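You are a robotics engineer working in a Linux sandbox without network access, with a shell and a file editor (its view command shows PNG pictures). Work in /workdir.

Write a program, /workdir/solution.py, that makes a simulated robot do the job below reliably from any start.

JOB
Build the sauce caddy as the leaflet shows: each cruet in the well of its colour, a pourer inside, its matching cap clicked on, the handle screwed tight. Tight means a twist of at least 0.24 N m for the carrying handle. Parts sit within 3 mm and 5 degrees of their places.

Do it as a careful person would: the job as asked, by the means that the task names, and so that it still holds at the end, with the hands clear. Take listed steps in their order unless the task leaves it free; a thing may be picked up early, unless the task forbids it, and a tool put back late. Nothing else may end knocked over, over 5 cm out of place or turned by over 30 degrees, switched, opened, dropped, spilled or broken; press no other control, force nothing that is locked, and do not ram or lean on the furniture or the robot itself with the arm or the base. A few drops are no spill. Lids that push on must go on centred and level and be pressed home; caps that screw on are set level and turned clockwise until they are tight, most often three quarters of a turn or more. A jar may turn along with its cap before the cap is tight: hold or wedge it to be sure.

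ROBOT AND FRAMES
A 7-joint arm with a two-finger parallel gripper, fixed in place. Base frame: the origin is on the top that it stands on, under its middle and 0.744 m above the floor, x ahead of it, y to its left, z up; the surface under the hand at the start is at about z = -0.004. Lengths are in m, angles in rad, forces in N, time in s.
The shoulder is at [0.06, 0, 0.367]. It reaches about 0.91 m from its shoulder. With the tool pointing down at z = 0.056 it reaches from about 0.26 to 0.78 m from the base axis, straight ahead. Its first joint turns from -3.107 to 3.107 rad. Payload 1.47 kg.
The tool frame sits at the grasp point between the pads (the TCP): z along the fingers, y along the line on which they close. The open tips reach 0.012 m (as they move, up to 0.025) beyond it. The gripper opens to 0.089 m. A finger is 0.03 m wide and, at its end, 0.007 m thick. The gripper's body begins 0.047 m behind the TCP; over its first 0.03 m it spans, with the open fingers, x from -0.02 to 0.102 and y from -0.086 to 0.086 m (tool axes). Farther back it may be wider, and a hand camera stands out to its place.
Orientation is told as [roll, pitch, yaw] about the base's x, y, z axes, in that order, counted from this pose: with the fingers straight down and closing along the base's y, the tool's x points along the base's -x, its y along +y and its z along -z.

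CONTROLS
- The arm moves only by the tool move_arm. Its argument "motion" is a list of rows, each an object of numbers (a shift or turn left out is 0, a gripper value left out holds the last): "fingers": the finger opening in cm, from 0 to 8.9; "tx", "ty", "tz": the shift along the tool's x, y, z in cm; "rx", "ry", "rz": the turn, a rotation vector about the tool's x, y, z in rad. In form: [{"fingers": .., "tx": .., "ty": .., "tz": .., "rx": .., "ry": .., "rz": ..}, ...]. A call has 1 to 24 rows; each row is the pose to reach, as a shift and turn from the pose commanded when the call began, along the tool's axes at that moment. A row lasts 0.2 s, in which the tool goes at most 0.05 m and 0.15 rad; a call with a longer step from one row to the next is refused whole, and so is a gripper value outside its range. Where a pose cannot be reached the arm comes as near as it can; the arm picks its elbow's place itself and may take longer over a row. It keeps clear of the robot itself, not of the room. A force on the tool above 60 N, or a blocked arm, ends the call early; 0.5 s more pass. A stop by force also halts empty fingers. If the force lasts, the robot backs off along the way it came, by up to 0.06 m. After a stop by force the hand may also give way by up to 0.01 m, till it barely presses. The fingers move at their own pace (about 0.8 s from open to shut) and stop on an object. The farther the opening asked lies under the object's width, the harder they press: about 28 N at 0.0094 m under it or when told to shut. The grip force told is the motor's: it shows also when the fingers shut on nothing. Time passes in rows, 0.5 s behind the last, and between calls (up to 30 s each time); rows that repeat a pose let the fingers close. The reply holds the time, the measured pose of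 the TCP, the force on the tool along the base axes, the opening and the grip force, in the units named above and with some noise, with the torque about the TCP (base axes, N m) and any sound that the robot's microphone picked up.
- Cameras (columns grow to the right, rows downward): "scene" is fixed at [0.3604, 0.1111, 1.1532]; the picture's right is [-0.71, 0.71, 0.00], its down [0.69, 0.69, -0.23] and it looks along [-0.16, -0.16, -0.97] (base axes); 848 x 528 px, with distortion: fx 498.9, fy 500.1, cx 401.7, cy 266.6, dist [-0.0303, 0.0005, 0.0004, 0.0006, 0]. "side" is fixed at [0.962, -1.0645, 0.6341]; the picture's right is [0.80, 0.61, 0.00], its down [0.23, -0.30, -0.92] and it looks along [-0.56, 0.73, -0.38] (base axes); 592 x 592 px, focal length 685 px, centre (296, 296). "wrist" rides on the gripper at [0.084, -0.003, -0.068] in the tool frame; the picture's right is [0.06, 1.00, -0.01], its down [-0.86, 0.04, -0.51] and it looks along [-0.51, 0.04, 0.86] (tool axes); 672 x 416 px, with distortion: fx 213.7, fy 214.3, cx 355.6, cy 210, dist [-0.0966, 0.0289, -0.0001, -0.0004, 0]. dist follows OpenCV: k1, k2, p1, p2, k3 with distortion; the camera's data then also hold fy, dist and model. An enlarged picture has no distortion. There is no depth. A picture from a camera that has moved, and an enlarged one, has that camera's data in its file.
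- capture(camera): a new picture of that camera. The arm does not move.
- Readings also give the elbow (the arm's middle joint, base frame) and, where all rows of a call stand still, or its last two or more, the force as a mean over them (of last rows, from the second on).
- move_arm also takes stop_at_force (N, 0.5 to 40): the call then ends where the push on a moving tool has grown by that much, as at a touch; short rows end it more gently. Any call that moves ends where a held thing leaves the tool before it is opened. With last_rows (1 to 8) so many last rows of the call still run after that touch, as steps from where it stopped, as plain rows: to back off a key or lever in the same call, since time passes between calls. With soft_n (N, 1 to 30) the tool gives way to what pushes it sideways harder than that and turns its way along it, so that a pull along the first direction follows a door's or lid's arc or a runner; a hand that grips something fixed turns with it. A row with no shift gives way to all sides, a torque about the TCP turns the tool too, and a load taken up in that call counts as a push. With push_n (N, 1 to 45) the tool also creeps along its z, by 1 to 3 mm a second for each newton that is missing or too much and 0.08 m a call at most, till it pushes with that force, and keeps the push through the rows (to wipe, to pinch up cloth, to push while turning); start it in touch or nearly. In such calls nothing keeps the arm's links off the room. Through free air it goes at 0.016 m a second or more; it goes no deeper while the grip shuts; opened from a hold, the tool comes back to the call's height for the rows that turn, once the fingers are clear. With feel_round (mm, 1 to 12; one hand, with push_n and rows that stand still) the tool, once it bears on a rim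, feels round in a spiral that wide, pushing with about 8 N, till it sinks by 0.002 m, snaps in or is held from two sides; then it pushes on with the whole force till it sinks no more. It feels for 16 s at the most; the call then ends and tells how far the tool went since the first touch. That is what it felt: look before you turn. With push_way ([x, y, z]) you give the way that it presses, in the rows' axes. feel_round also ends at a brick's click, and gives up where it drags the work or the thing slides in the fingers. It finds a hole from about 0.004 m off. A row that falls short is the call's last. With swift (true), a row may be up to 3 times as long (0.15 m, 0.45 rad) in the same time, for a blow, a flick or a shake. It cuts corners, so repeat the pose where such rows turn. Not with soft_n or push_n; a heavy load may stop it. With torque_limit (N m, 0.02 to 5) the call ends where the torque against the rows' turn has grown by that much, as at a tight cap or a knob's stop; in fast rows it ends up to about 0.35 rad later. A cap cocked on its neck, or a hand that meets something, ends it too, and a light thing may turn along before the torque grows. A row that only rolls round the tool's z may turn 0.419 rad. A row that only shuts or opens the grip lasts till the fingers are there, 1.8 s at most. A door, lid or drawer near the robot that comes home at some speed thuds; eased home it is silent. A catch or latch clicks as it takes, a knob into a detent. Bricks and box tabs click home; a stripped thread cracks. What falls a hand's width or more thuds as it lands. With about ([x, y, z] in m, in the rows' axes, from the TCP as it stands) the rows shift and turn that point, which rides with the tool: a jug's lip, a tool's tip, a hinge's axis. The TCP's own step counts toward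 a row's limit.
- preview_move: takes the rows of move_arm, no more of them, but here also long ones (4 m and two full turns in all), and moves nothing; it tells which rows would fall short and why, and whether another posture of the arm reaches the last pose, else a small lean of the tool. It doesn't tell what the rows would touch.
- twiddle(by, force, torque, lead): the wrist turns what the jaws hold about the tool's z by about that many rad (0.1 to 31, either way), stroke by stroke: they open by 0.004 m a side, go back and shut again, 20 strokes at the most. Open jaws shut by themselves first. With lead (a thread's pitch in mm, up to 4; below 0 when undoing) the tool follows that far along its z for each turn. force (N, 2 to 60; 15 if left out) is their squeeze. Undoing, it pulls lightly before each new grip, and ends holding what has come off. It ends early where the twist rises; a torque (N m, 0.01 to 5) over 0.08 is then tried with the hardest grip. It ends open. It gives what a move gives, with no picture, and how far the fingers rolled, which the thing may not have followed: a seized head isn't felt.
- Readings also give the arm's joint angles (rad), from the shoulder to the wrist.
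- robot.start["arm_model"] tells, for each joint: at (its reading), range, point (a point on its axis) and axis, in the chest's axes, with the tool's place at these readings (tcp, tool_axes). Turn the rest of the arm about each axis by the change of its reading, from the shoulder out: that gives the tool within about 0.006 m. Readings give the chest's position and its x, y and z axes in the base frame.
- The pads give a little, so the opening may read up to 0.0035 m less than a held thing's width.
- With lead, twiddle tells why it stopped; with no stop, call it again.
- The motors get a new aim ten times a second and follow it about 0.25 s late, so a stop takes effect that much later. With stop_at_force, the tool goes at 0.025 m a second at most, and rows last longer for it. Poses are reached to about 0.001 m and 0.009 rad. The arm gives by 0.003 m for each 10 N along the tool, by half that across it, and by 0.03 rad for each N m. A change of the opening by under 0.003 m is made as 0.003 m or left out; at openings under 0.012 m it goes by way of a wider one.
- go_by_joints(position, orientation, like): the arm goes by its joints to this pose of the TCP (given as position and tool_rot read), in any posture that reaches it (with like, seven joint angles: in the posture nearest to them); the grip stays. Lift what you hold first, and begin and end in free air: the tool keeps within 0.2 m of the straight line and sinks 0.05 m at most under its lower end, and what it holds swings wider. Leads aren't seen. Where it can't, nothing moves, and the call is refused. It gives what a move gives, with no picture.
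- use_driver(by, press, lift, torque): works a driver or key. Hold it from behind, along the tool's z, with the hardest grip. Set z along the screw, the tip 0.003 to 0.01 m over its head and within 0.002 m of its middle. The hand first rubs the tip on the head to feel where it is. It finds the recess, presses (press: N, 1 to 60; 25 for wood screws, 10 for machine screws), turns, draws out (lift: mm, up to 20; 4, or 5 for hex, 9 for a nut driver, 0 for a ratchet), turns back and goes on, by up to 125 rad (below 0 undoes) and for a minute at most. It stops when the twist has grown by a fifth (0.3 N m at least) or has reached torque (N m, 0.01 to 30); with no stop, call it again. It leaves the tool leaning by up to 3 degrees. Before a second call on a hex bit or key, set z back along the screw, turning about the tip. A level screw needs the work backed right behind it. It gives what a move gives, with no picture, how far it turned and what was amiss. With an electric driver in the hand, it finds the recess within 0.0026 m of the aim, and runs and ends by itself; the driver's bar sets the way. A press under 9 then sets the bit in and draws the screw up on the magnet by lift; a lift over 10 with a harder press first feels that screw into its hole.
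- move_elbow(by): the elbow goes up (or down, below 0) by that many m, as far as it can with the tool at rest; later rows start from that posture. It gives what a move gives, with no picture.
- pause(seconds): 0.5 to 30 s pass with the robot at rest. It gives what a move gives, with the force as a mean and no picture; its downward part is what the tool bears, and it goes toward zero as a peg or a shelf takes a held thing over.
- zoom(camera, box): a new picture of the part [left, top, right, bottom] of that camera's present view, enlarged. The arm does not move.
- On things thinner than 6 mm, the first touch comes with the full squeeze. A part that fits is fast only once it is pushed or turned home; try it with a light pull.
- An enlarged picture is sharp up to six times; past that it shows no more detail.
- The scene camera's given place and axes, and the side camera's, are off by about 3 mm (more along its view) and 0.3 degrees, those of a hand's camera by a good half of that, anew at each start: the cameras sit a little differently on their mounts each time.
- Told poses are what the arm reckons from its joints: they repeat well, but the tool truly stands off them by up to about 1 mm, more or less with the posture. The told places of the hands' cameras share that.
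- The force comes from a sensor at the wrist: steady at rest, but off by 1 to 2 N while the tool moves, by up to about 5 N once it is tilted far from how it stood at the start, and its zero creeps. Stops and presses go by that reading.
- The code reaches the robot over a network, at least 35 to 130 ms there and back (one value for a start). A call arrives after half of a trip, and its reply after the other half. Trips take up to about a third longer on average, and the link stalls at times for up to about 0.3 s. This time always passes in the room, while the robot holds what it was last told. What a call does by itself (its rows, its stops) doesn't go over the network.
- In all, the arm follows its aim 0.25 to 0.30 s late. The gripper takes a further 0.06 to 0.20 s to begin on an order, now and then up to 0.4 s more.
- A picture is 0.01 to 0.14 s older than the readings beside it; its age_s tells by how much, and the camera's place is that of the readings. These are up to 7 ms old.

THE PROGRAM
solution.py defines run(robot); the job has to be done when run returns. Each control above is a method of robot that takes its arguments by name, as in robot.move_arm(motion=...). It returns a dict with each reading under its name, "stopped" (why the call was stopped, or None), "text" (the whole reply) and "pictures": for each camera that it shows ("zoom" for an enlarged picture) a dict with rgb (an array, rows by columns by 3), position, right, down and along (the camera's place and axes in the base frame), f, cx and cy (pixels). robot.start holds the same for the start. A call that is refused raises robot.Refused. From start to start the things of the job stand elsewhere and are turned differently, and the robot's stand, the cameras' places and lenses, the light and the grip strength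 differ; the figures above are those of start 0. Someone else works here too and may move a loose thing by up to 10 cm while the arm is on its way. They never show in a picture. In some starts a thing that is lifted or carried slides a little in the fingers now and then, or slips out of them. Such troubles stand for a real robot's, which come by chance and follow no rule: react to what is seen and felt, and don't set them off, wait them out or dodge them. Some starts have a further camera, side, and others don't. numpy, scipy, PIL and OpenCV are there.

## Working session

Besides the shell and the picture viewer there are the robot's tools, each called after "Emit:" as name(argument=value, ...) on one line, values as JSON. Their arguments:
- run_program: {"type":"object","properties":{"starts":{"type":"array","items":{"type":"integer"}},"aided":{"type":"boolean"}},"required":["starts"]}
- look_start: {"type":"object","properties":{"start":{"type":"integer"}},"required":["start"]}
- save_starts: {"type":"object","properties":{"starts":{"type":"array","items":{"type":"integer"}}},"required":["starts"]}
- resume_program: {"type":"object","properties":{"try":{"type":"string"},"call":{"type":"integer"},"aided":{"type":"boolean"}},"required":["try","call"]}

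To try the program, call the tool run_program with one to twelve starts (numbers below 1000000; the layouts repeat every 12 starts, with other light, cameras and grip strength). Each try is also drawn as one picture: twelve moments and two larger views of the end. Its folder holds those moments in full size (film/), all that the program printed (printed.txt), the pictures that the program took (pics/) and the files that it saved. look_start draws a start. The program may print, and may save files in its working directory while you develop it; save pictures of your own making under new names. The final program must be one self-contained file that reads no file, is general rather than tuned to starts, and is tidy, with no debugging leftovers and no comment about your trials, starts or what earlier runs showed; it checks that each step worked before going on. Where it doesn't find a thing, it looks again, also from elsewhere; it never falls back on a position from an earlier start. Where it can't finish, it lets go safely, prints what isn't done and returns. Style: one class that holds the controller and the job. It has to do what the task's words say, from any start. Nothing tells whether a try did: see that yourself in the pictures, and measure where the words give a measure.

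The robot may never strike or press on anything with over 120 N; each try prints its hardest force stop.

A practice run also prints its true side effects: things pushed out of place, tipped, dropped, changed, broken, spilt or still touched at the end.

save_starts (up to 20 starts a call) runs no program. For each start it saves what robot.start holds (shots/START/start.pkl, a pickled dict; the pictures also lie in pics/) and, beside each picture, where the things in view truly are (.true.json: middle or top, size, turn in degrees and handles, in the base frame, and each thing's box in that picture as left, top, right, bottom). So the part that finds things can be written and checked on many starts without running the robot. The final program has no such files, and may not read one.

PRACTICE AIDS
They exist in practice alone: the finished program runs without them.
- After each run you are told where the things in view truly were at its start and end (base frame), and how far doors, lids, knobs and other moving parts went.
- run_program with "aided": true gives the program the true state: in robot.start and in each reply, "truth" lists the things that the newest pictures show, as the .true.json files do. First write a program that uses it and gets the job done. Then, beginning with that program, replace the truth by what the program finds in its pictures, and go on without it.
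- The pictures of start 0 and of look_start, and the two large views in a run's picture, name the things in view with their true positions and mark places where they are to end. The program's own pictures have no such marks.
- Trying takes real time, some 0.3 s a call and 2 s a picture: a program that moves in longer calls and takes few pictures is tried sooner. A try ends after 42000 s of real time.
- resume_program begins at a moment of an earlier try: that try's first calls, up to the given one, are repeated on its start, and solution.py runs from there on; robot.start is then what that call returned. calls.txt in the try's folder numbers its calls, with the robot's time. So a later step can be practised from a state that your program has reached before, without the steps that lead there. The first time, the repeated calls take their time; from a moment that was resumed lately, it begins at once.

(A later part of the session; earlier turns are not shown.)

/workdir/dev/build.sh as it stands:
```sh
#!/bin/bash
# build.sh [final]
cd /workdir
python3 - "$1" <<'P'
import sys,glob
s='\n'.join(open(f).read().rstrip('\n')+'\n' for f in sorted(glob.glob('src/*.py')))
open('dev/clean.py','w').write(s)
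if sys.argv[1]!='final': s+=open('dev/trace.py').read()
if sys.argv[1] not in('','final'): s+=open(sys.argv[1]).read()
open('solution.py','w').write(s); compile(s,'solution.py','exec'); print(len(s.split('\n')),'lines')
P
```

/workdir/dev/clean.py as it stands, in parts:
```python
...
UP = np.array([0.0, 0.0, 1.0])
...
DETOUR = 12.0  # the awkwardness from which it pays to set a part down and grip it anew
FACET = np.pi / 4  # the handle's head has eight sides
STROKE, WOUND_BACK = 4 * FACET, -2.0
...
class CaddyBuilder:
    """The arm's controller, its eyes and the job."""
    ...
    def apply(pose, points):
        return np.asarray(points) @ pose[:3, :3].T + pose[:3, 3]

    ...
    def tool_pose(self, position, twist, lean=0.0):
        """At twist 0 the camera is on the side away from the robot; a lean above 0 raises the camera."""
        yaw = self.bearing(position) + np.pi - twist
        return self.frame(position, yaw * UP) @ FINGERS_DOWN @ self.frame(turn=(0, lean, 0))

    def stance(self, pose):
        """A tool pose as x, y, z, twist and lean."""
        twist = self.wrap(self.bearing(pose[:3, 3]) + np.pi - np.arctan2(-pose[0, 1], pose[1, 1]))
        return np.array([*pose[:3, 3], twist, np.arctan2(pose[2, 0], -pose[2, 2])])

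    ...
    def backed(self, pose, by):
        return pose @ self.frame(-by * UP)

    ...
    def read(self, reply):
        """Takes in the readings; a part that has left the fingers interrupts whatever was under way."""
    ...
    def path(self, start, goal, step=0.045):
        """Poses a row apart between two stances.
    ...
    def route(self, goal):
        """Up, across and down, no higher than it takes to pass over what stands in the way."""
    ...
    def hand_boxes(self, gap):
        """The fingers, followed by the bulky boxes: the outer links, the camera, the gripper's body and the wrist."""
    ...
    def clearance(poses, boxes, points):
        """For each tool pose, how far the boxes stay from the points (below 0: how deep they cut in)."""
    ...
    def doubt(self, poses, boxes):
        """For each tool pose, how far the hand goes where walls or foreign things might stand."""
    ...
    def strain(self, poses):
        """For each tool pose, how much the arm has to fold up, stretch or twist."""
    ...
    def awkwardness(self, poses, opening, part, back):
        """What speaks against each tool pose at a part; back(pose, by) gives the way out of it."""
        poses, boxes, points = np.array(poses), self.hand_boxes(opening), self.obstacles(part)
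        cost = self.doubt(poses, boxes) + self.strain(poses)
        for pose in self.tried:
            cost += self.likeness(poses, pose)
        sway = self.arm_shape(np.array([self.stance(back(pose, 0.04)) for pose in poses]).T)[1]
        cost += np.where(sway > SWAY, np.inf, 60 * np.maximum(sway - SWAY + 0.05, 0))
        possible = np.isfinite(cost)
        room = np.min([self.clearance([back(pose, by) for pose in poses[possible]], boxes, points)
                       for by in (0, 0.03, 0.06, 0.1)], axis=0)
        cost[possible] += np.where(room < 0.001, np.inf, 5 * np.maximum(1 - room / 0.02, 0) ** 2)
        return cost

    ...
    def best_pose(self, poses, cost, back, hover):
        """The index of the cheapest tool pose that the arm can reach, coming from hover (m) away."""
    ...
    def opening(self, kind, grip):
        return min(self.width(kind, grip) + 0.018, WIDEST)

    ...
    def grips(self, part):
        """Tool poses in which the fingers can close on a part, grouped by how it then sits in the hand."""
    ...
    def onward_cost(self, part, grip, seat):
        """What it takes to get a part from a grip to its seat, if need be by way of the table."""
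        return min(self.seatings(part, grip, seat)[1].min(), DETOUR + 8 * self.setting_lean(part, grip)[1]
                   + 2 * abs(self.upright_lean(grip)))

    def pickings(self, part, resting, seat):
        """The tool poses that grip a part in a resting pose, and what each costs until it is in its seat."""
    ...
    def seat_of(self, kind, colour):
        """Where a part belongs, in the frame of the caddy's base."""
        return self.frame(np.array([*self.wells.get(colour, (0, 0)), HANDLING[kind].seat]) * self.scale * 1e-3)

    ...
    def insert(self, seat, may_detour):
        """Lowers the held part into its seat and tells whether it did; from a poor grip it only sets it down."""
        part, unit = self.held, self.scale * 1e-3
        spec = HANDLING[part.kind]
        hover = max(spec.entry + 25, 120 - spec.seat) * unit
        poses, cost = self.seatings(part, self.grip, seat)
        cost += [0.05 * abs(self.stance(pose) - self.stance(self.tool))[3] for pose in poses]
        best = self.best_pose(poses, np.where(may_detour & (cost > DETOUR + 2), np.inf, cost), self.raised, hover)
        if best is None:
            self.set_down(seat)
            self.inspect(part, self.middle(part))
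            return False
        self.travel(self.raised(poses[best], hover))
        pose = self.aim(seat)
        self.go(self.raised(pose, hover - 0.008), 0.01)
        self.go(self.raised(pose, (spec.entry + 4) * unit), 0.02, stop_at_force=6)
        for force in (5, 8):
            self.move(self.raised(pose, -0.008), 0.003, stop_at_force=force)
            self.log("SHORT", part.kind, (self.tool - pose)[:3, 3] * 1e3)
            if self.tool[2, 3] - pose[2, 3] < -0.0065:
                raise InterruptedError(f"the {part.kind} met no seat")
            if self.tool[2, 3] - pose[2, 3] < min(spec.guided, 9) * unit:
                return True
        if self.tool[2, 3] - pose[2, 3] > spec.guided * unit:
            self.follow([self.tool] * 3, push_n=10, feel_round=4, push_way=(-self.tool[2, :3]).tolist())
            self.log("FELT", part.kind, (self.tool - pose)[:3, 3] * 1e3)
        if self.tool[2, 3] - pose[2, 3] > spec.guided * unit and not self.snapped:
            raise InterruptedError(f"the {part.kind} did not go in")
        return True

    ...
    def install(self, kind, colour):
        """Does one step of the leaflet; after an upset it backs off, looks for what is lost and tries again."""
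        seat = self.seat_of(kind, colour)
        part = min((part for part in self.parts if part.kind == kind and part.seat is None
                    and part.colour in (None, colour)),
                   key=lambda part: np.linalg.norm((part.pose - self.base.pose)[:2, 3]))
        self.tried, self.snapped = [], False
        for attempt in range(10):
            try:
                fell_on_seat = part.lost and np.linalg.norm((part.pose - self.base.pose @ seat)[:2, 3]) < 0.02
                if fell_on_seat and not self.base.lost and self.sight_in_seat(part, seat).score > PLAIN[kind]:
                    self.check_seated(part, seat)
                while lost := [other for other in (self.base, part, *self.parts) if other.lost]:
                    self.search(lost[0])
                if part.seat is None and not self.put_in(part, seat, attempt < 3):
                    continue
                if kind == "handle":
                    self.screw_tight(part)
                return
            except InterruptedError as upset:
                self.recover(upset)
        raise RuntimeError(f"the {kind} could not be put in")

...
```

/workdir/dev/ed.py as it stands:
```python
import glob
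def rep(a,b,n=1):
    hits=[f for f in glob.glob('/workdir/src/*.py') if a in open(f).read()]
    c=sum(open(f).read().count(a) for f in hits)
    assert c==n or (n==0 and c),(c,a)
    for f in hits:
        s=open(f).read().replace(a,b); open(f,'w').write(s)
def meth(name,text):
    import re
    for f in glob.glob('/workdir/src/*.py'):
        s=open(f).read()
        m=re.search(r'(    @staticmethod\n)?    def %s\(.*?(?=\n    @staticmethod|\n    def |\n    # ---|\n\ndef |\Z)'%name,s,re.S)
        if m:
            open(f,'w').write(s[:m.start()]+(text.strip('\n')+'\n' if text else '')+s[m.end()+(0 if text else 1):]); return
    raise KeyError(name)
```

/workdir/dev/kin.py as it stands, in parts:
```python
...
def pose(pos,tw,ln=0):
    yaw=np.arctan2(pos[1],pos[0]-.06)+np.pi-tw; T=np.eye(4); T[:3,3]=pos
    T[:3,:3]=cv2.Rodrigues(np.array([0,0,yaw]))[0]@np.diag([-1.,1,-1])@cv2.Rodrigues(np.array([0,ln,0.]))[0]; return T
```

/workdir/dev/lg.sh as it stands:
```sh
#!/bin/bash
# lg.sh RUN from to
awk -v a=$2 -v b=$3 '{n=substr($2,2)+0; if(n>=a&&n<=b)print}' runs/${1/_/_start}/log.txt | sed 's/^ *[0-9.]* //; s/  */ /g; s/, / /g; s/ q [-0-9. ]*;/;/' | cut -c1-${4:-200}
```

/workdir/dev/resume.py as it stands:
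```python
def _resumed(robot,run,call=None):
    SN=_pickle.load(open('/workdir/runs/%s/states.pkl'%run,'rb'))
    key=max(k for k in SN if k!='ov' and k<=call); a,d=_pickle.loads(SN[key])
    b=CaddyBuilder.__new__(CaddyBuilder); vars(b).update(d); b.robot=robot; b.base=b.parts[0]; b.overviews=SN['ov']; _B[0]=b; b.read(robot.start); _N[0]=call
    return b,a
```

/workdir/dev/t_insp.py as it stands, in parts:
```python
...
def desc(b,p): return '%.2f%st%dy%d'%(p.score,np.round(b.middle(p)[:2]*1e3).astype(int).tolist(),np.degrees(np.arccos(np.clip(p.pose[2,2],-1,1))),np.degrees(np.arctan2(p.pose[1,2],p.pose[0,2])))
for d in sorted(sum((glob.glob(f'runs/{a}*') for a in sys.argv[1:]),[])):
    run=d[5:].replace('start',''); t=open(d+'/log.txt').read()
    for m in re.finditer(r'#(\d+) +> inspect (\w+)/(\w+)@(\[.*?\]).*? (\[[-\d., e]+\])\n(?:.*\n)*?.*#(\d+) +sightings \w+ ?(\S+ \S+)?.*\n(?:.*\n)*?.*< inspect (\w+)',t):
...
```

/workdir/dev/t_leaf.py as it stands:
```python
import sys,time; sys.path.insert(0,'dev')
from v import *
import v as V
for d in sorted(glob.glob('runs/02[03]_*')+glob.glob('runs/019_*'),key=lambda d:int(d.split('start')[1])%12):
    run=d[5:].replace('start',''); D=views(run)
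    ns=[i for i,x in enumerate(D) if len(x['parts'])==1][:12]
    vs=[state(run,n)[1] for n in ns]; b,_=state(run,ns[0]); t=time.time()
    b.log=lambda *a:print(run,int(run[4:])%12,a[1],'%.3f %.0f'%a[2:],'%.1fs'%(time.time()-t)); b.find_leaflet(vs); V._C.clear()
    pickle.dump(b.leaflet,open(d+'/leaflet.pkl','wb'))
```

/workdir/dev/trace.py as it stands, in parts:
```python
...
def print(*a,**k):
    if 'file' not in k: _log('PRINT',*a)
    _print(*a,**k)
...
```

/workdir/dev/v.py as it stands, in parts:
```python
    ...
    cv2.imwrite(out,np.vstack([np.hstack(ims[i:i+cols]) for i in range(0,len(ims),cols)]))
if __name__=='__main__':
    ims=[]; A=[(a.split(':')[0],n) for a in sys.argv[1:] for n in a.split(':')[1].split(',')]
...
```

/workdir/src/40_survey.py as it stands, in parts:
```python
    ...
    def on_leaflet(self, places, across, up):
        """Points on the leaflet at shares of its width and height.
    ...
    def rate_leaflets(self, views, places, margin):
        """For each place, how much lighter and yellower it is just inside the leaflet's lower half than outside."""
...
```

```bash
cd /workdir && python3 - <<'E'
import sys; sys.path.insert(0,'dev')
from ed import *
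meth('find_leaflet','''
    def find_leaflet(self, views):
        """Finds the leaflet's stand, which the hand could topple, and keeps points on its face and its sides."""
        foot, aside, way = np.mgrid[0.1:0.4:0.015, -0.2:0.2:0.025, 0:2 * np.pi:0.08].reshape(3, -1)
        places = np.column_stack([foot, aside - 0.21, aside + 0.21, way])
        places = places[np.argsort(self.rate_leaflets(views, places, 0.09))[-6:]]
        feet = np.mgrid[-0.02:0.02:0.001, 0:1, 0:1, -0.08:0.08:0.005].reshape(4, -1).T
        widths = np.mgrid[0:1, -0.09:0.09:0.003, -0.09:0.09:0.003, 0:1].reshape(4, -1).T
        for place, (changes, margin) in itertools.product(places, ((feet, 0.02), (widths, 0.015), (feet, 0.012))):
            place += changes[self.rate_leaflets(views, place + changes, margin).argmax()]
        merits = self.rate_leaflets(views, places, 0.03)
        self.log("LEAFLET", places[merits.argmax()], np.diff(places[merits.argmax()])[1], merits.max())
        if merits.max() > 15:
            face = self.on_leaflet(places, *np.mgrid[0:1:32j, 0:1:24j].reshape(2, -1))[merits.argmax()]
            sides = np.r_[face[:24], face[-24:]]
            self.leaflet = np.vstack([face, *np.linspace(sides, sides * [1, 1, 0] + self.table * UP, 8)])
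''')
E
dev/build.sh; python3 dev/t_leaf.py | awk '{printf "%s%s",$0,(NR%2?" | ":"\n")}' | sed 's/  */ /g'
cat > dev/t_plan.py <<'E'
import sys,time; sys.path.insert(0,'dev')
from v import *
def load(run,k=0):
    d='runs/'+run.replace('_','_start'); S=pickle.load(open(d+'/states.pkl','rb')); n=[x for x in S if x!='ov'][k]
    a,v=pickle.loads(S[n]); b=CaddyBuilder.__new__(CaddyBuilder); vars(b).update(v); b.base=b.parts[0]; b.overviews=S['ov'][:12]
    if 'leaflet' not in v: b.leaflet=pickle.load(open(d+'/leaflet.pkl','rb'))
    b.tried=[]; return b,a
if __name__=='__main__':
  for run in sys.argv[1:]:
    out=[]; det=0
    for k in range(18):
        try: b,(kind,colour)=load(run,k)
        except IndexError: break
        part=min((p for p in b.parts if p.kind==kind and p.seat is None and p.colour in(None,colour)),key=lambda p:np.linalg.norm((p.pose-b.base.pose)[:2,3]))
        poses,cost=b.pickings(part,part.pose,b.seat_of(kind,colour)); i=cost.argmin()
        r=b.route(b.backed(poses[i],.1)); L=np.linalg.norm(np.diff([p[:3,3] for p in r[1]],axis=0),axis=1).sum()-np.linalg.norm((r[1][0]-r[1][-1])[:3,3]); det+=L>.05
        room=b.clearance([poses[i]],b.hand_boxes(.05),b.leaflet)[0]
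        if cost[i]>9 or room<.02: out.append('%s%s c%.1f t%.1f l%.1f room%.0f'%(kind,np.round(part.pose[:2,3],2),cost[i],*b.stance(poses[i])[3:],room*1e3))
    print(run,int(run[4:])%12,'det',det,' | '.join(out),flush=True)
E
python3 dev/t_plan.py 023_156 023_157 020_134 023_159 023_160 023_149 > /tmp/a.txt & python3 dev/t_plan.py 023_162 019_139 020_152 020_153 020_154 023_155 >/tmp/b.txt; wait; cat /tmp/a.txt /tmp/b.txt
```

```text
1642 lines
020_132 0 [ 0.187 -0.261 0.192 0.865] 0.453 38 4.2s | 023_156 0 [ 0.187 -0.26 0.193 0.865] 0.453 39 4.1s
019_144 0 [ 0.187 -0.258 0.192 0.865] 0.450 38 4.1s | 023_157 1 [ 0.185 -0.26 0.187 0.8 ] 0.447 29 4.1s
020_133 1 [ 0.186 -0.253 0.191 0.795] 0.444 34 4.0s | 023_158 2 [ 0.188 -0.148 0.26 0.045] 0.408 35 3.9s
020_134 2 [ 0.188 -0.148 0.263 0.04 ] 0.411 33 4.0s | 023_159 3 [ 0.184 -0.234 0.213 6.175] 0.447 35 4.1s
020_147 3 [ 0.184 -0.235 0.212 6.185] 0.447 35 4.2s | 019_135 3 [ 0.184 -0.234 0.213 6.18 ] 0.447 33 4.2s
020_148 4 [ 0.168 -0.221 0.235 -0.045] 0.456 33 4.0s | 023_160 4 [ 0.168 -0.221 0.238 -0.045] 0.459 36 4.1s
019_136 4 [ 0.168 -0.218 0.235 -0.04 ] 0.453 32 4.5s | 020_137 5 [ 0.183 -0.205 0.245 6.22 ] 0.450 36 4.3s
023_149 5 [ 0.185 -0.21 0.24 -0.045] 0.450 34 3.9s | 020_149 5 [ 0.184 -0.208 0.242 -0.05 ] 0.450 34 4.0s
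023_161 5 [ 0.18 -0.207 0.243 6.215] 0.450 28 3.9s | 019_137 5 [ 0.185 -0.212 0.241 -0.045] 0.453 36 3.9s
023_162 6 [ 0.187 -0.213 0.243 -0.005] 0.456 35 4.0s | 019_138 6 [ 0.189 -0.218 0.238 6.29 ] 0.456 35 4.0s
019_139 7 [ 0.189 -0.218 0.229 0.045] 0.447 34 4.1s | 023_152 8 [ 0.204 -0.155 0.238 6.235] 0.393 34 4.0s
020_152 8 [ 0.206 -0.155 0.238 6.245] 0.393 35 3.9s | 019_140 8 [ 0.206 -0.152 0.235 6.25 ] 0.387 38 4.0s
020_153 9 [ 0.175 -0.238 0.188 0.78 ] 0.426 42 3.9s | 019_141 9 [ 0.176 -0.239 0.19 0.77 ] 0.429 47 4.1s
020_154 10 [ 0.148 -0.263 0.151 6.28 ] 0.414 34 3.9s | 019_142 10 [ 0.147 -0.26 0.148 0.015] 0.408 35 4.0s
023_155 11 [ 0.177 -0.236 0.202 0.755] 0.438 31 4.1s | 019_143 11 [ 0.178 -0.236 0.202 0.76 ] 0.438 31 4.0s
023_156 0 det 3 handle[ 0.45 -0.02] c10.7 t2.4 l-0.3 room40 | pourer[ 0.21 -0.29] c18.9 t-2.1 l-0.4 room40
023_157 1 det 0 handle[ 0.5  -0.31] c30.3 t0.3 l-0.3 room40 | pourer[0.39 0.26] c2.2 t-2.5 l0.0 room18 | pourer[0.56 0.11] c1.4 t2.2 l0.0 room15 | cap[0.31 0.37] c3.9 t-1.7 l0.0 room19 | cap[0.46 0.21] c8.0 t1.5 l0.0 room11
020_134 2 det 0 cap[ 0.43 -0.12] c13.3 t-1.2 l-0.2 room6
023_159 3 det 0 handle[ 0.38 -0.4 ] c41.2 t1.3 l-0.5 room12
023_160 4 det 0 handle[-0.07 -0.55] c12.9 t-1.3 l-0.5 room40 | cap[ 0.42 -0.34] c6.9 t0.3 l0.0 room10
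023_149 5 det 1 cruet[ 0.52 -0.01] c2.7 t-1.8 l-0.2 room18 | handle[ 0.21 -0.41] c32.1 t-1.0 l0.2 room40
023_162 6 det 0 handle[ 0.03 -0.54] c14.8 t-0.3 l-0.4 room40 | pourer[ 0.46 -0.28] c9.5 t2.1 l0.0 room12 | cap[ 0.45 -0.02] c2.6 t-2.5 l0.0 room17
019_139 7 det 1 handle[ 0.01 -0.42] c11.0 t-1.3 l-0.3 room40
020_152 8 det 0 sleeve[ 0.5  -0.05] c19.4 t-1.6 l-0.4 room5 | handle[ 0.05 -0.51] c16.5 t2.1 l-0.3 room40
020_153 9 det 2 handle[ 0.27 -0.08] c22.8 t-2.9 l-0.3 room40 | pourer[0.44 0.2 ] c12.0 t2.7 l0.2 room7
020_154 10 det 1 handle[ 0.23 -0.29] c9.9 t1.2 l-0.3 room40
023_155 11 det 0 handle[ 0.41 -0.39] c14.4 t2.8 l-0.3 room40
```

```bash
cd /workdir && cat > dev/t_touch.py <<'E'
import sys,re; sys.path.insert(0,'dev')
from t_plan import *
for d in sorted(sum((glob.glob(f'runs/{a}*') for a in sys.argv[1:]),[])):
    run=d[5:].replace('start',''); b,_=load(run); out=[]
    for c,P,g,F,rest in re.findall(r'#(\d+) +\. .*?P(\[.*?\]) g(\S+) F (\[.*?\])(.*)',open(d+'/log.txt').read()):
        s=eval(P); T=b.tool_pose(s[:3],*s[3:]); B=b.hand_boxes(float(g)/1e3)
        if b.clearance([T],B,b.leaflet)[0]<.002:
            r=[b.clearance([T],x[None],b.leaflet)[0] for x in B]; k=np.argmin(r)
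            loc=b.apply(np.linalg.inv(T),b.leaflet); o=(abs(loc-B[k].mean(0))-(B[k][1]-B[k][0])/2).max(1)
            out.append((min(r),'#%s g%s box%d %.0f at%s F%s%s'%(c,g,k,min(r)*1e3,np.round(loc[o.argmin()]*1e3).astype(int),F.replace(',',''),' STOP'*('STOP' in rest)),int(c)))
    keep=[]
    for o in sorted(out):
        if all(abs(o[2]-k[2])>4 for k in keep): keep.append(o)
    for o in keep[:3]: print(run,o[1])
E
python3 dev/t_touch.py 019 020 023
```

```text
019_135 #297 g52.7 box10 -4 at[ 99  27 -48] F[-0.1 -0.8 0.1] STOP
019_135 #306 g52.7 box10 -4 at[ 99  27 -48] F[-1.1 -0.5 0.3] STOP
019_135 #315 g52.7 box10 -3 at[ 97  27 -47] F[-0.4 -0.4 0.7] STOP
019_136 #497 g51.1 box10 -4 at[106 -18 -48] F[0.0 0.1 -0.1]Traceback (most recent call last):
  File "/workdir/dev/t_touch.py", line 4, in <module>
    run=d[5:].replace('start',''); b,_=load(run); out=[]
                                       ~~~~^^^^^
  File "/workdir/dev/t_plan.py", line 4, in load
    d='runs/'+run.replace('_','_start'); S=pickle.load(open(d+'/states.pkl','rb')); n=[x for x in S if x!='ov'][k]
                                                                                      ~~~~~~~~~~~~~~~~~~~~~~~~~^^^
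IndexError: list index out of range
```

```bash
cd /workdir && python3 dev/t_touch.py '019_start13[89]' 019_start14 020 023; dev/lg.sh 019_135 294 298 150
```

```text
019_140 #61 g16.8 box11 -7 at[-48   8 -84] F[0.0 -0.1 0.1]
020_133 #715 g52.5 box10 -12 at[100  10 -64] F[0.3 0.6 1.4]
020_134 #581 g49.3 box10 -11 at[101 -13 -58] F[-0.4 -0.6 0.7]
020_147 #280 g36.0 box10 1 at[103  27 -43] F[-0.2 0.1 0.0]
020_152 #109 g16.8 box11 -2 at[ -53  -46 -118] F[-0.5 0.5 0.5]
020_152 #75 g35.3 box11 -1 at[-54  29 -75] F[-0.2 0.5 0.1]
020_153 #434 g41.6 box10 -22 at[ 90   3 -68] F[-0.2 0.2 0.2] STOP
023_152 #90 g16.4 box10 -29 at[ 78  -2 -73] F[-0.1 0.3 -0.1]
023_152 #79 g35.3 box11 -2 at[-53  22 -83] F[-1.3 0.3 1.3] STOP
023_157 #743 g53.1 box10 -4 at[108 -22 -57] F[0.4 -0.8 -0.1]
023_158 #549 g88.8 box0 -2 at[-6 50  0] F[-0.9 -0.3 -0.2]
023_158 #541 g88.8 box4 -2 at[  4 -50   0] F[-1.1 -0.6 -0.4]
023_159 #234 g52.7 box10 1 at[105  27 -43] F[-0.2 -0.1 0.7]
023_160 #563 g51.2 box10 -5 at[107 -15 -49] F[0.3 0.0 -0.3]
023_162 #818 g41.6 box10 -21 at[ 91  -6 -67] F[-2.6 -0.2 2.4]
#294 confirm view89 handle 0.68 shown 1.00 d [-0.3 -0.0 -0.1] yaw -0.002
#295 . m4 {'stop_at_force': 8} P[0.43 -0.302 0.066 -1.843 -0.442] g52.7 F [0.2 -0.6 0.3] Mz -0.02; 
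#296 confirm view90 handle 0.59 shown 1.00 d [0.2 0.1 -0.2] yaw -0.000
#297 . m4 {'stop_at_force': 8} P[0.424 -0.316 0.034 -1.877 -0.44] g52.7 F [-0.1 -0.8 0.1] Mz 0.00; STOP stopped in row 4: the force
#298 . m3 P[0.424 -0.316 0.035 -1.875 -0.436] g52.7 F [-2.5 -0.6 1.8] Mz -0.01; 
#298 PRINT Trying again: the hand did not get where it was sent.
#298 > back_off
```

```bash
cd /workdir && cat > /tmp/o.py <<'E'
import sys; sys.path.insert(0,'dev')
from t_plan import *
for run,kind,at in [('020_152','sleeve',(.5,-.05)),('020_134','cap',(.43,-.12)),('020_153','pourer',(.44,.2)),('023_159','handle',(.38,-.4)),('019_135','handle',(.38,-.4)),('023_162','pourer',(.46,-.28))]:
    for k in range(18):
        b,(kd,colour)=load(run,k)
        if kd!=kind: continue
        part=min((p for p in b.parts if p.kind==kind and p.seat is None and p.colour in(None,colour)),key=lambda p:np.linalg.norm((p.pose-b.base.pose)[:2,3]))
        if np.linalg.norm(part.pose[:2,3]-at)<.03: break
    print(run,kind); out=[]
    for poses in b.grips(part):
        g=np.linalg.inv(poses[0])@part.pose; op=b.opening(kind,g); c=b.awkwardness(poses,op,part,b.backed); i=c.argmin()
        if np.isfinite(c[i]):
            P=np.array([poses[i]]); out.append((c[i]+b.onward_cost(part,g,b.seat_of(kind,colour)),' n%d t%.1f l%.2f c%.1f (doubt %.1f strain %.1f) room %.0f'%(np.isfinite(c).sum(),*b.stance(poses[i])[3:],c[i],b.doubt(P,b.hand_boxes(op))[0],b.strain(P)[0],1e3*b.clearance(P,b.hand_boxes(op),b.leaflet)[0])))
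    for o in sorted(out)[:5]: print('  %.1f%s'%o)
E
python3 /tmp/o.py
```

```text
020_152 sleeve
  19.4 n3 t-1.6 l-0.40 c15.7 (doubt 10.8 strain 1.7) room 4
  21.5 n1 t1.7 l0.40 c17.9 (doubt 11.7 strain 1.7) room 1
  22.0 n3 t1.4 l0.60 c17.6 (doubt 11.8 strain 2.5) room 4
020_134 cap
  13.3 n1 t-1.2 l-0.20 c10.9 (doubt 5.7 strain 0.9) room 6
  13.7 n2 t-0.4 l0.00 c6.0 (doubt 1.7 strain 0.0) room 3
  13.9 n7 t2.6 l0.40 c10.6 (doubt 4.8 strain 2.0) room 24
  17.7 n5 t2.1 l0.60 c12.7 (doubt 7.8 strain 2.5) room 6
020_153 pourer
  12.0 n24 t2.7 l0.20 c10.7 (doubt 5.5 strain 1.5) room 7
  12.9 n12 t1.9 l-0.20 c11.3 (doubt 7.3 strain 0.9) room 4
  14.4 n11 t-0.6 l0.40 c12.3 (doubt 8.6 strain 1.6) room 7
  15.9 n3 t1.9 l-0.40 c13.3 (doubt 7.4 strain 1.7) room 7
  16.5 n5 t-1.2 l0.60 c13.5 (doubt 8.4 strain 2.5) room 7
023_159 handle
  41.2 n1 t1.3 l-0.45 c13.1 (doubt 8.1 strain 1.9) room 11
  42.0 n1 t1.3 l-0.35 c14.0 (doubt 8.6 strain 1.5) room 10
  42.8 n1 t-1.8 l0.45 c14.6 (doubt 9.7 strain 1.9) room 11
019_135 handle
  41.9 n1 t1.3 l-0.45 c13.7 (doubt 8.6 strain 1.9) room 11
  42.4 n1 t1.3 l-0.35 c14.4 (doubt 8.9 strain 1.5) room 10
  43.7 n1 t-1.8 l0.45 c15.6 (doubt 10.4 strain 1.9) room 11
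023_162 pourer
  9.5 n20 t2.1 l0.00 c8.9 (doubt 5.6 strain 0.1) room 13
  10.1 n15 t1.5 l-0.20 c8.7 (doubt 4.8 strain 0.9) room 7
  10.7 n23 t-1.8 l0.20 c9.4 (doubt 5.7 strain 0.9) room 8
  13.9 n4 t1.8 l-0.40 c11.7 (doubt 6.9 strain 1.7) room 10
  13.9 n11 t-2.0 l0.40 c11.8 (doubt 8.4 strain 1.7) room 11
```

```bash
cd /workdir && python3 - <<'E'
import sys; sys.path.insert(0,'dev')
from ed import *
rep('''        cost[possible] += np.where(room < 0.001, np.inf, 5 * np.maximum(1 - room / 0.02, 0) ** 2)
''','''        cost[possible] += np.select([room < -0.003, room < 0.001], [np.inf, GRAZING * (2 - room / 0.001)],
                                    5 * np.maximum(1 - room / 0.02, 0) ** 2)
''')
rep('''FACET = np.pi''','''GRAZING = 100.0  # the awkwardness of a pose that may just touch something: a last resort
FACET = np.pi''')
rep('''        best = self.best_pose(poses, np.where(may_detour & (cost > DETOUR + 2), np.inf, cost), self.raised, hover)
''','''        cost[cost > (DETOUR + 2 if may_detour else GRAZING)] = np.inf
        best = self.best_pose(poses, cost, self.raised, hover)
''')
rep('for attempt in range(10):','for attempt in range(16):')
rep('attempt < 3','attempt % 4 < 3')
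E
dev/build.sh
```

```text
1645 lines
```

Emit:
run_program(starts=[158,161,163,164,165,166,167,169,171,172])

```text
start 158: the program ran to its end; ended at 1256 s after 768 calls; force stops 0; side effects: none; picture: runs/024_start158/film.png
truly, at the start (base frame, m): round caddy base middle [0.311, -0.114, 0.036], turned -99.0 degrees; steel sleeve middle [0.435, -0.227, 0.012], turned -29.0 degrees; five-ring guard middle [0.472, -0.394, 0.007], turned -62.0 degrees; white cruet middle [0.328, 0.039, 0.037], turned -116.0 degrees; pourer middle [0.135, -0.48, 0.013], turned -58.0 degrees; black cruet middle [0.399, 0.235, 0.037], turned 7.0 degrees; pourer middle [0.349, 0.101, 0.013], turned -21.0 degrees; yellow cruet middle [0.425, 0.03, 0.037], turned 143.0 degrees; pourer middle [0.236, -0.453, 0.013], turned 144.0 degrees; red cruet middle [0.417, 0.094, 0.037], turned -34.0 degrees; pourer middle [0.195, -0.26, 0.013], turned -170.0 degrees; green cruet middle [0.227, 0.01, 0.037], turned -36.0 degrees; pourer middle [0.25, 0.196, 0.013], turned 74.0 degrees; carrying handle middle [0.25, -0.396, 0.015], turned -30.0 degrees; white cruet cap middle [0.008, -0.341, 0.015], turned -89.0 degrees; black cruet cap middle [0.111, -0.247, 0.015], turned 134.0 degrees
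truly, at the end (base frame, m): round caddy base middle [0.311, -0.114, 0.036], turned -99.0 degrees; steel sleeve middle [0.312, -0.115, 0.03], turned 98.0 degrees; five-ring guard middle [0.312, -0.12, 0.05], turned -171.0 degrees; white cruet middle [0.369, -0.123, 0.054], turned 120.0 degrees; pourer middle [0.369, -0.123, 0.096], turned -76.0 degrees; black cruet middle [0.336, -0.062, 0.054], turned -66.0 degrees; yellow cruet middle [0.271, -0.073, 0.054], turned -43.0 degrees; pourer middle [0.336, -0.062, 0.096], turned -115.0 degrees; red cruet middle [0.26, -0.14, 0.054], turned 106.0 degrees; pourer middle [0.321, -0.172, 0.096], turned 139.0 degrees; green cruet middle [0.32, -0.172, 0.054], turned -124.0 degrees; pourer middle [0.271, -0.073, 0.096], turned 121.0 degrees; carrying handle middle [0.311, -0.114, 0.103], turned 91.0 degrees; white cruet cap middle [0.369, -0.123, 0.1], turned -115.0 degrees; black cruet cap middle [0.336, -0.062, 0.1], turned 148.0 degrees; yellow cruet cap middle [0.271, -0.073, 0.1], turned 3.0 degrees
Trying again: the cruet slipped out of the fingers.
The caddy is built.

start 161: the program ran to its end; ended at 1147 s after 814 calls; force stops 0; side effects: none; picture: runs/024_start161/film.png
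truly, at the start (base frame, m): round caddy base middle [0.291, -0.291, 0.027], turned -87.0 degrees; steel sleeve middle [0.153, -0.375, 0.004], turned 67.0 degrees; five-ring guard middle [0.321, -0.539, -0.001], turned -124.0 degrees; white cruet middle [0.155, -0.292, 0.028], turned -148.0 degrees; pourer middle [0.186, -0.508, 0.005], turned -75.0 degrees; black cruet middle [0.363, 0.145, 0.028], turned 145.0 degrees; pourer middle [0.375, 0.006, 0.005], turned 158.0 degrees; yellow cruet middle [0.426, -0.031, 0.028], turned -125.0 degrees; pourer middle [0.526, 0.124, 0.005], turned -167.0 degrees; red cruet middle [0.378, -0.147, 0.028], turned -89.0 degrees; pourer middle [0.044, -0.472, 0.005], turned 178.0 degrees; green cruet middle [0.516, -0.015, 0.028], turned 5.0 degrees; pourer middle [0.124, -0.514, 0.005], turned -95.0 degrees; carrying handle middle [0.248, -0.417, 0.006], turned 178.0 degrees; white cruet cap middle [0.054, -0.163, 0.007], turned 28.0 degrees; black cruet cap middle [0.427, -0.31, 0.007], turned 23.0 degrees
truly, at the end (base frame, m): round caddy base middle [0.291, -0.291, 0.027], turned -87.0 degrees; steel sleeve middle [0.291, -0.291, 0.021], turned 76.0 degrees; five-ring guard middle [0.287, -0.295, 0.041], turned 128.0 degrees; white cruet middle [0.347, -0.289, 0.045], turned 82.0 degrees; pourer middle [0.311, -0.344, 0.086], turned -127.0 degrees; black cruet middle [0.306, -0.238, 0.045], turned -87.0 degrees; pourer middle [0.306, -0.238, 0.086], turned -42.0 degrees; yellow cruet middle [0.244, -0.262, 0.045], turned 176.0 degrees; pourer middle [0.347, -0.289, 0.086], turned 142.0 degrees; red cruet middle [0.246, -0.327, 0.045], turned 33.0 degrees; pourer middle [0.244, -0.262, 0.086], turned 26.0 degrees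; green cruet middle [0.311, -0.344, 0.045], turned -160.0 degrees; pourer middle [0.246, -0.327, 0.086], turned 85.0 degrees; carrying handle middle [0.291, -0.291, 0.092], turned -40.0 degrees; white cruet cap middle [0.347, -0.289, 0.089], turned -37.0 degrees; black cruet cap middle [0.306, -0.238, 0.089], turned 30.0 degrees
The caddy is built.

start 163: the program ran to its end; ended at 1030 s after 690 calls; force stops 0; side effects: none; picture: runs/024_start163/film.png
truly, at the start (base frame, m): round caddy base middle [0.296, -0.285, 0.034], turned -104.0 degrees; steel sleeve middle [0.419, -0.133, 0.01], turned 139.0 degrees; five-ring guard middle [0.39, -0.565, 0.005], turned -89.0 degrees; white cruet middle [0.423, -0.351, 0.035], turned 112.0 degrees; pourer middle [0.21, -0.488, 0.011], turned -75.0 degrees; black cruet middle [0.102, -0.235, 0.035], turned -6.0 degrees; pourer middle [0.168, -0.305, 0.011], turned -140.0 degrees; yellow cruet middle [0.367, 0.143, 0.035], turned -112.0 degrees; pourer middle [0.252, -0.165, 0.011], turned -12.0 degrees; red cruet middle [0.4, 0.017, 0.035], turned -118.0 degrees; pourer middle [0.277, -0.111, 0.011], turned -25.0 degrees; green cruet middle [0.203, -0.037, 0.035], turned -51.0 degrees; pourer middle [0.13, -0.484, 0.011], turned -57.0 degrees; carrying handle middle [0.052, -0.433, 0.013], turned 172.0 degrees; white cruet cap middle [0.134, -0.587, 0.013], turned 4.0 degrees; black cruet cap middle [0.255, -0.529, 0.013], turned 105.0 degrees
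truly, at the end (base frame, m): round caddy base middle [0.296, -0.285, 0.034], turned -105.0 degrees; steel sleeve middle [0.296, -0.285, 0.028], turned -127.0 degrees; five-ring guard middle [0.297, -0.291, 0.049], turned -177.0 degrees; white cruet middle [0.352, -0.3, 0.053], turned 152.0 degrees; pourer middle [0.328, -0.236, 0.096], turned 113.0 degrees; black cruet middle [0.328, -0.236, 0.053], turned 108.0 degrees; pourer middle [0.242, -0.306, 0.096], turned -126.0 degrees; yellow cruet middle [0.26, -0.241, 0.053], turned 35.0 degrees; pourer middle [0.3, -0.344, 0.096], turned -176.0 degrees; red cruet middle [0.242, -0.306, 0.053], turned 137.0 degrees; pourer middle [0.26, -0.241, 0.096], turned 172.0 degrees; green cruet middle [0.3, -0.344, 0.053], turned -100.0 degrees; pourer middle [0.351, -0.3, 0.096], turned 17.0 degrees; carrying handle middle [0.296, -0.285, 0.102], turned 23.0 degrees; white cruet cap middle [0.352, -0.3, 0.1], turned 42.0 degrees; black cruet cap middle [0.328, -0.236, 0.1], turned 176.0 degrees
Trying again: the cruet is not where it was.
The caddy is built.

start 164: the program ran to its end; ended at 1022 s after 749 calls; force stops 0; side effects: none; picture: runs/024_start164/film.png
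truly, at the start (base frame, m): round caddy base middle [0.261, -0.309, 0.025], turned 111.0 degrees; steel sleeve middle [0.502, -0.052, 0.002], turned 81.0 degrees; five-ring guard middle [0.376, -0.554, -0.002], turned -99.0 degrees; white cruet middle [0.403, -0.115, 0.026], turned -167.0 degrees; pourer middle [0.045, -0.588, 0.004], turned 43.0 degrees; black cruet middle [0.347, -0.117, 0.026], turned 119.0 degrees; pourer middle [0.233, -0.599, 0.004], turned -43.0 degrees; yellow cruet middle [0.242, -0.064, 0.026], turned -107.0 degrees; pourer middle [0.27, 0.015, 0.004], turned 81.0 degrees; red cruet middle [0.082, -0.201, 0.026], turned 26.0 degrees; pourer middle [0.376, 0.033, 0.004], turned 33.0 degrees; green cruet middle [0.342, -0.031, 0.026], turned -49.0 degrees; pourer middle [0.096, -0.262, 0.004], turned -128.0 degrees; carrying handle middle [0.016, -0.484, 0.005], turned -42.0 degrees; white cruet cap middle [0.076, -0.383, 0.006], turned -147.0 degrees; black cruet cap middle [0.116, -0.641, 0.006], turned -7.0 degrees
truly, at the end (base frame, m): round caddy base middle [0.262, -0.309, 0.025], turned 110.0 degrees; steel sleeve middle [0.261, -0.309, 0.019], turned -82.0 degrees; five-ring guard middle [0.267, -0.311, 0.039], turned -107.0 degrees; white cruet middle [0.211, -0.328, 0.043], turned 77.0 degrees; pourer middle [0.264, -0.365, 0.083], turned -142.0 degrees; black cruet middle [0.264, -0.364, 0.043], turned -176.0 degrees; pourer middle [0.292, -0.263, 0.083], turned 22.0 degrees; yellow cruet middle [0.314, -0.325, 0.043], turned -169.0 degrees; pourer middle [0.314, -0.325, 0.083], turned 81.0 degrees; red cruet middle [0.292, -0.263, 0.043], turned 130.0 degrees; green cruet middle [0.229, -0.266, 0.043], turned -94.0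 degrees; pourer middle [0.228, -0.266, 0.083], turned -99.0 degrees; carrying handle middle [0.262, -0.309, 0.089], turned 28.0 degrees; white cruet cap middle [0.211, -0.328, 0.087], turned -113.0 degrees; black cruet cap middle [0.264, -0.364, 0.087], turned 98.0 degrees; yellow cruet cap middle [0.314, -0.325, 0.087], turned -52.0 degrees
The caddy is built.

start 165: the program ran to its end; ended at 1045 s after 592 calls; force stops 0; side effects: none; picture: runs/024_start165/film.png
truly, at the start (base frame, m): round caddy base middle [0.31, 0.123, 0.038], turned -32.0 degrees; steel sleeve middle [0.158, 0.064, 0.012], turned 101.0 degrees; five-ring guard middle [0.534, -0.042, 0.007], turned -32.0 degrees; white cruet middle [0.27, 0.349, 0.039], turned -29.0 degrees; pourer middle [0.497, -0.255, 0.014], turned 154.0 degrees; black cruet middle [0.178, 0.16, 0.039], turned 105.0 degrees; pourer middle [-0.044, 0.376, 0.014], turned -70.0 degrees; yellow cruet middle [0.17, 0.38, 0.039], turned -46.0 degrees; pourer middle [0.4, -0.171, 0.014], turned -14.0 degrees; red cruet middle [0.214, -0.171, 0.039], turned 69.0 degrees; pourer middle [0.161, 0.433, 0.014], turned 152.0 degrees; green cruet middle [0.157, 0.266, 0.039], turned -118.0 degrees; pourer middle [0.437, 0.204, 0.014], turned -41.0 degrees; carrying handle middle [0.23, -0.055, 0.016], turned -31.0 degrees; white cruet cap middle [0.493, -0.172, 0.016], turned -72.0 degrees; black cruet cap middle [0.211, 0.232, 0.016], turned -75.0 degrees
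truly, at the end (base frame, m): round caddy base middle [0.249, 0.224, 0.038], turned -22.0 degrees; steel sleeve middle [0.249, 0.225, 0.031], turned 70.0 degrees; five-ring guard middle [0.255, 0.224, 0.054], turned -95.0 degrees; white cruet middle [0.272, 0.282, 0.058], turned 152.0 degrees; pourer middle [0.497, -0.255, 0.014], turned 154.0 degrees; black cruet middle [0.201, 0.265, 0.058], turned -147.0 degrees; pourer middle [-0.044, 0.376, 0.014], turned -70.0 degrees; yellow cruet middle [0.196, 0.193, 0.058], turned 69.0 degrees; pourer middle [0.263, 0.166, 0.103], turned -12.0 degrees; red cruet middle [0.263, 0.166, 0.058], turned -18.0 degrees; pourer middle [0.082, 0.309, 0.014], turned 75.0 degrees; green cruet middle [0.313, 0.221, 0.061], turned -111.0 degrees; pourer middle [0.448, 0.201, 0.012], turned 140.0 degrees; carrying handle middle [0.249, 0.224, 0.11], turned -119.0 degrees; white cruet cap middle [0.493, -0.172, 0.016], turned -72.0 degrees; black cruet cap middle [0.148, 0.303, 0.016], turned -61.0 degrees
Trying again: the hand did not get where it was sent.
Trying again: the base is not where it was.
Stopped: the base was not found. Not done: yellow pourer, black pourer, white pourer, green cap, red cap, yellow cap, black cap, white cap

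start 166: the program ran to its end; ended at 1040 s after 682 calls; force stops 0; side effects: none; picture: runs/024_start166/film.png
truly, at the start (base frame, m): round caddy base middle [0.33, -0.128, 0.031], turned -9.0 degrees; steel sleeve middle [0.174, -0.241, 0.008], turned -11.0 degrees; five-ring guard middle [0.368, -0.403, 0.004], turned -99.0 degrees; white cruet middle [0.439, 0.134, 0.032], turned -22.0 degrees; pourer middle [0.175, -0.415, 0.01], turned 64.0 degrees; black cruet middle [0.33, 0.005, 0.032], turned -115.0 degrees; pourer middle [0.252, -0.006, 0.01], turned -55.0 degrees; yellow cruet middle [0.164, 0.113, 0.032], turned -11.0 degrees; pourer middle [0.283, -0.271, 0.01], turned 163.0 degrees; red cruet middle [0.403, 0.28, 0.032], turned -15.0 degrees; pourer middle [0.229, -0.433, 0.01], turned 14.0 degrees; green cruet middle [0.304, 0.069, 0.032], turned -84.0 degrees; pourer middle [0.146, -0.164, 0.01], turned -103.0 degrees; carrying handle middle [0.196, -0.321, 0.011], turned 41.0 degrees; white cruet cap middle [0.405, -0.021, 0.012], turned 91.0 degrees; black cruet cap middle [0.107, -0.349, 0.012], turned -118.0 degrees
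truly, at the end (base frame, m): round caddy base middle [0.331, -0.129, 0.031], turned -10.0 degrees; steel sleeve middle [0.332, -0.13, 0.025], turned -15.0 degrees; five-ring guard middle [0.337, -0.129, 0.045], turned -83.0 degrees; white cruet middle [0.342, -0.076, 0.049], turned 63.0 degrees; pourer middle [0.342, -0.075, 0.089], turned 167.0 degrees; black cruet middle [0.283, -0.104, 0.049], turned -125.0 degrees; pourer middle [0.386, -0.122, 0.089], turned 93.0 degrees; yellow cruet middle [0.292, -0.168, 0.049], turned 171.0 degrees; pourer middle [0.355, -0.177, 0.089], turned 154.0 degrees; red cruet middle [0.355, -0.178, 0.049], turned -35.0 degrees; pourer middle [0.283, -0.105, 0.089], turned 5.0 degrees; green cruet middle [0.386, -0.122, 0.049], turned 49.0 degrees; pourer middle [0.292, -0.168, 0.089], turned -157.0 degrees; carrying handle middle [0.331, -0.129, 0.095], turned -15.0 degrees; white cruet cap middle [0.342, -0.076, 0.093], turned -40.0 degrees; black cruet cap middle [0.283, -0.104, 0.093], turned -103.0 degrees
The caddy is built.

start 167: the program ran to its end; ended at 1154 s after 790 calls; force stops 0; side effects: none; picture: runs/024_start167/film.png
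truly, at the start (base frame, m): round caddy base middle [0.422, 0.032, 0.026], turned -60.0 degrees; steel sleeve middle [0.463, -0.155, 0.004], turned -23.0 degrees; five-ring guard middle [0.634, -0.071, -0.001], turned -43.0 degrees; white cruet middle [0.368, 0.213, 0.027], turned -11.0 degrees; pourer middle [0.404, -0.152, 0.005], turned 107.0 degrees; black cruet middle [0.095, 0.273, 0.027], turned 61.0 degrees; pourer middle [0.429, -0.285, 0.005], turned 12.0 degrees; yellow cruet middle [0.203, 0.041, 0.027], turned -118.0 degrees; pourer middle [0.626, -0.267, 0.005], turned -47.0 degrees; red cruet middle [0.258, -0.093, 0.027], turned -46.0 degrees; pourer middle [0.227, 0.287, 0.005], turned -65.0 degrees; green cruet middle [0.274, 0.172, 0.027], turned -74.0 degrees; pourer middle [0.251, 0.226, 0.005], turned 23.0 degrees; carrying handle middle [0.371, -0.373, 0.007], turned -30.0 degrees; white cruet cap middle [0.539, -0.205, 0.007], turned -77.0 degrees; black cruet cap middle [0.31, -0.276, 0.007], turned -9.0 degrees
truly, at the end (base frame, m): round caddy base middle [0.421, 0.032, 0.026], turned -60.0 degrees; steel sleeve middle [0.421, 0.032, 0.02], turned 3.0 degrees; five-ring guard middle [0.426, 0.028, 0.04], turned -133.0 degrees; white cruet middle [0.469, 0.058, 0.044], turned -54.0 degrees; pourer middle [0.46, -0.004, 0.083], turned 101.0 degrees; black cruet middle [0.41, 0.084, 0.044], turned 86.0 degrees; pourer middle [0.369, 0.038, 0.083], turned 57.0 degrees; yellow cruet middle [0.369, 0.038, 0.044], turned 10.0 degrees; pourer middle [0.469, 0.058, 0.083], turned 89.0 degrees; red cruet middle [0.4, -0.018, 0.044], turned -163.0 degrees; pourer middle [0.411, 0.083, 0.083], turned -166.0 degrees; green cruet middle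 [0.46, -0.004, 0.044], turned -174.0 degrees; pourer middle [0.4, -0.018, 0.083], turned -133.0 degrees; carrying handle middle [0.421, 0.032, 0.089], turned -19.0 degrees; white cruet cap middle [0.469, 0.058, 0.087], turned 46.0 degrees; black cruet cap middle [0.41, 0.084, 0.087], turned 79.0 degrees
The caddy is built.

start 169: the program ran to its end; ended at 1329 s after 818 calls; force stops 0; side effects: none; picture: runs/024_start169/film.png
truly, at the start (base frame, m): round caddy base middle [0.363, 0.091, 0.032], turned -50.0 degrees; steel sleeve middle [0.495, -0.138, 0.007], turned -134.0 degrees; five-ring guard middle [0.621, -0.059, 0.001], turned -60.0 degrees; white cruet middle [0.321, 0.263, 0.034], turned 177.0 degrees; pourer middle [0.56, 0.109, 0.008], turned -112.0 degrees; black cruet middle [0.245, 0.322, 0.034], turned -141.0 degrees; pourer middle [0.389, -0.217, 0.008], turned 71.0 degrees; yellow cruet middle [0.041, 0.329, 0.034], turned -116.0 degrees; pourer middle [0.162, 0.481, 0.008], turned 76.0 degrees; red cruet middle [0.248, -0.118, 0.034], turned 139.0 degrees; pourer middle [0.128, 0.388, 0.008], turned 47.0 degrees; green cruet middle [0.234, 0.189, 0.034], turned -74.0 degrees; pourer middle [0.385, 0.261, 0.008], turned -135.0 degrees; carrying handle middle [0.523, -0.346, 0.01], turned 122.0 degrees; white cruet cap middle [0.456, 0.208, 0.01], turned 5.0 degrees; black cruet cap middle [0.32, -0.1, 0.01], turned -34.0 degrees
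truly, at the end (base frame, m): round caddy base middle [0.363, 0.092, 0.032], turned -50.0 degrees; steel sleeve middle [0.363, 0.092, 0.026], turned -108.0 degrees; five-ring guard middle [0.367, 0.096, 0.049], turned -51.0 degrees; white cruet middle [0.411, 0.131, 0.053], turned 135.0 degrees; pourer middle [0.347, 0.032, 0.099], turned -101.0 degrees; black cruet middle [0.338, 0.151, 0.053], turned 154.0 degrees; pourer middle [0.299, 0.088, 0.099], turned -104.0 degrees; yellow cruet middle [0.299, 0.088, 0.053], turned -40.0 degrees; pourer middle [0.41, 0.131, 0.099], turned 122.0 degrees; red cruet middle [0.347, 0.032, 0.053], turned 40.0 degrees; pourer middle [0.338, 0.151, 0.099], turned 53.0 degrees; green cruet middle [0.415, 0.058, 0.053], turned -78.0 degrees; pourer middle [0.415, 0.058, 0.099], turned 39.0 degrees; carrying handle middle [0.363, 0.092, 0.106], turned 159.0 degrees; white cruet cap middle [0.411, 0.131, 0.103], turned -36.0 degrees; black cruet cap middle [0.338, 0.151, 0.103], turned -53.0 degrees
Trying again: the cruet is not where it was.
The caddy is built.

start 171: the program ran to its end; ended at 1019 s after 694 calls; force stops 0; side effects: none; picture: runs/024_start171/film.png
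truly, at the start (base frame, m): round caddy base middle [0.279, -0.288, 0.039], turned -84.0 degrees; steel sleeve middle [0.37, -0.455, 0.013], turned 180.0 degrees; five-ring guard middle [0.325, -0.575, 0.008], turned -18.0 degrees; white cruet middle [0.277, 0.015, 0.04], turned -112.0 degrees; pourer middle [0.097, -0.485, 0.015], turned -22.0 degrees; black cruet middle [0.223, -0.105, 0.04], turned -93.0 degrees; pourer middle [0.149, -0.682, 0.015], turned 55.0 degrees; yellow cruet middle [0.397, -0.189, 0.04], turned -25.0 degrees; pourer middle [0.144, -0.377, 0.015], turned -78.0 degrees; red cruet middle [0.153, -0.166, 0.04], turned 153.0 degrees; pourer middle [0.299, -0.069, 0.015], turned -109.0 degrees; green cruet middle [0.443, -0.07, 0.04], turned 15.0 degrees; pourer middle [0.116, -0.255, 0.015], turned 156.0 degrees; carrying handle middle [0.405, -0.358, 0.016], turned -114.0 degrees; white cruet cap middle [0.297, 0.123, 0.017], turned 179.0 degrees; black cruet cap middle [0.141, -0.564, 0.017], turned 141.0 degrees
truly, at the end (base frame, m): round caddy base middle [0.279, -0.288, 0.039], turned -84.0 degrees; steel sleeve middle [0.279, -0.288, 0.032], turned -74.0 degrees; five-ring guard middle [0.281, -0.283, 0.055], turned -13.0 degrees; white cruet middle [0.341, -0.282, 0.059], turned -92.0 degrees; pourer middle [0.293, -0.228, 0.105], turned 48.0 degrees; black cruet middle [0.293, -0.228, 0.059], turned -8.0 degrees; pourer middle [0.34, -0.282, 0.105], turned -1.0 degrees; yellow cruet middle [0.226, -0.258, 0.059], turned 50.0 degrees; pourer middle [0.306, -0.345, 0.105], turned -31.0 degrees; red cruet middle [0.233, -0.33, 0.059], turned 75.0 degrees; pourer middle [0.226, -0.259, 0.105], turned 80.0 degrees; green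 cruet middle [0.306, -0.345, 0.059], turned -158.0 degrees; pourer middle [0.233, -0.33, 0.105], turned 101.0 degrees; carrying handle middle [0.279, -0.288, 0.111], turned 74.0 degrees; white cruet cap middle [0.341, -0.282, 0.109], turned 89.0 degrees; black cruet cap middle [0.293, -0.228, 0.109], turned 161.0 degrees
The caddy is built.

start 172: the program ran to its end; ended at 1028 s after 735 calls; force stops 0; side effects: none; picture: runs/024_start172/film.png
truly, at the start (base frame, m): round caddy base middle [0.302, -0.292, 0.03], turned -99.0 degrees; steel sleeve middle [0.089, -0.513, 0.005], turned -5.0 degrees; five-ring guard middle [0.397, -0.591, 0.0], turned 6.0 degrees; white cruet middle [0.251, -0.433, 0.031], turned 65.0 degrees; pourer middle [0.207, -0.558, 0.006], turned -147.0 degrees; black cruet middle [0.275, -0.018, 0.031], turned 98.0 degrees; pourer middle [0.155, -0.204, 0.006], turned 141.0 degrees; yellow cruet middle [0.339, 0.081, 0.031], turned -119.0 degrees; pourer middle [0.413, 0.066, 0.006], turned -86.0 degrees; red cruet middle [0.349, -0.131, 0.031], turned 174.0 degrees; pourer middle [0.371, -0.475, 0.006], turned -15.0 degrees; green cruet middle [0.184, -0.056, 0.031], turned -116.0 degrees; pourer middle [0.144, -0.452, 0.006], turned 26.0 degrees; carrying handle middle [-0.028, -0.569, 0.008], turned 156.0 degrees; white cruet cap middle [0.107, -0.366, 0.008], turned -113.0 degrees; black cruet cap middle [0.423, -0.064, 0.008], turned -51.0 degrees
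truly, at the end (base frame, m): round caddy base middle [0.304, -0.293, 0.03], turned -99.0 degrees; steel sleeve middle [0.304, -0.293, 0.023], turned 38.0 degrees; five-ring guard middle [0.3, -0.289, 0.045], turned 45.0 degrees; white cruet middle [0.364, -0.304, 0.049], turned 51.0 degrees; pourer middle [0.332, -0.24, 0.093], turned -5.0 degrees; black cruet middle [0.332, -0.24, 0.049], turned 138.0 degrees; pourer middle [0.312, -0.354, 0.093], turned 170.0 degrees; yellow cruet middle [0.262, -0.251, 0.049], turned -93.0 degrees; pourer middle [0.363, -0.304, 0.093], turned -33.0 degrees; red cruet middle [0.25, -0.321, 0.049], turned 122.0 degrees; pourer middle [0.251, -0.321, 0.093], turned -96.0 degrees; green cruet middle [0.313, -0.354, 0.049], turned -165.0 degrees; pourer middle [0.262, -0.252, 0.093], turned -82.0 degrees; carrying handle middle [0.304, -0.293, 0.1], turned 53.0 degrees; white cruet cap middle [0.364, -0.304, 0.098], turned -168.0 degrees; black cruet cap middle [0.332, -0.24, 0.098], turned -137.0 degrees
The caddy is built.
```

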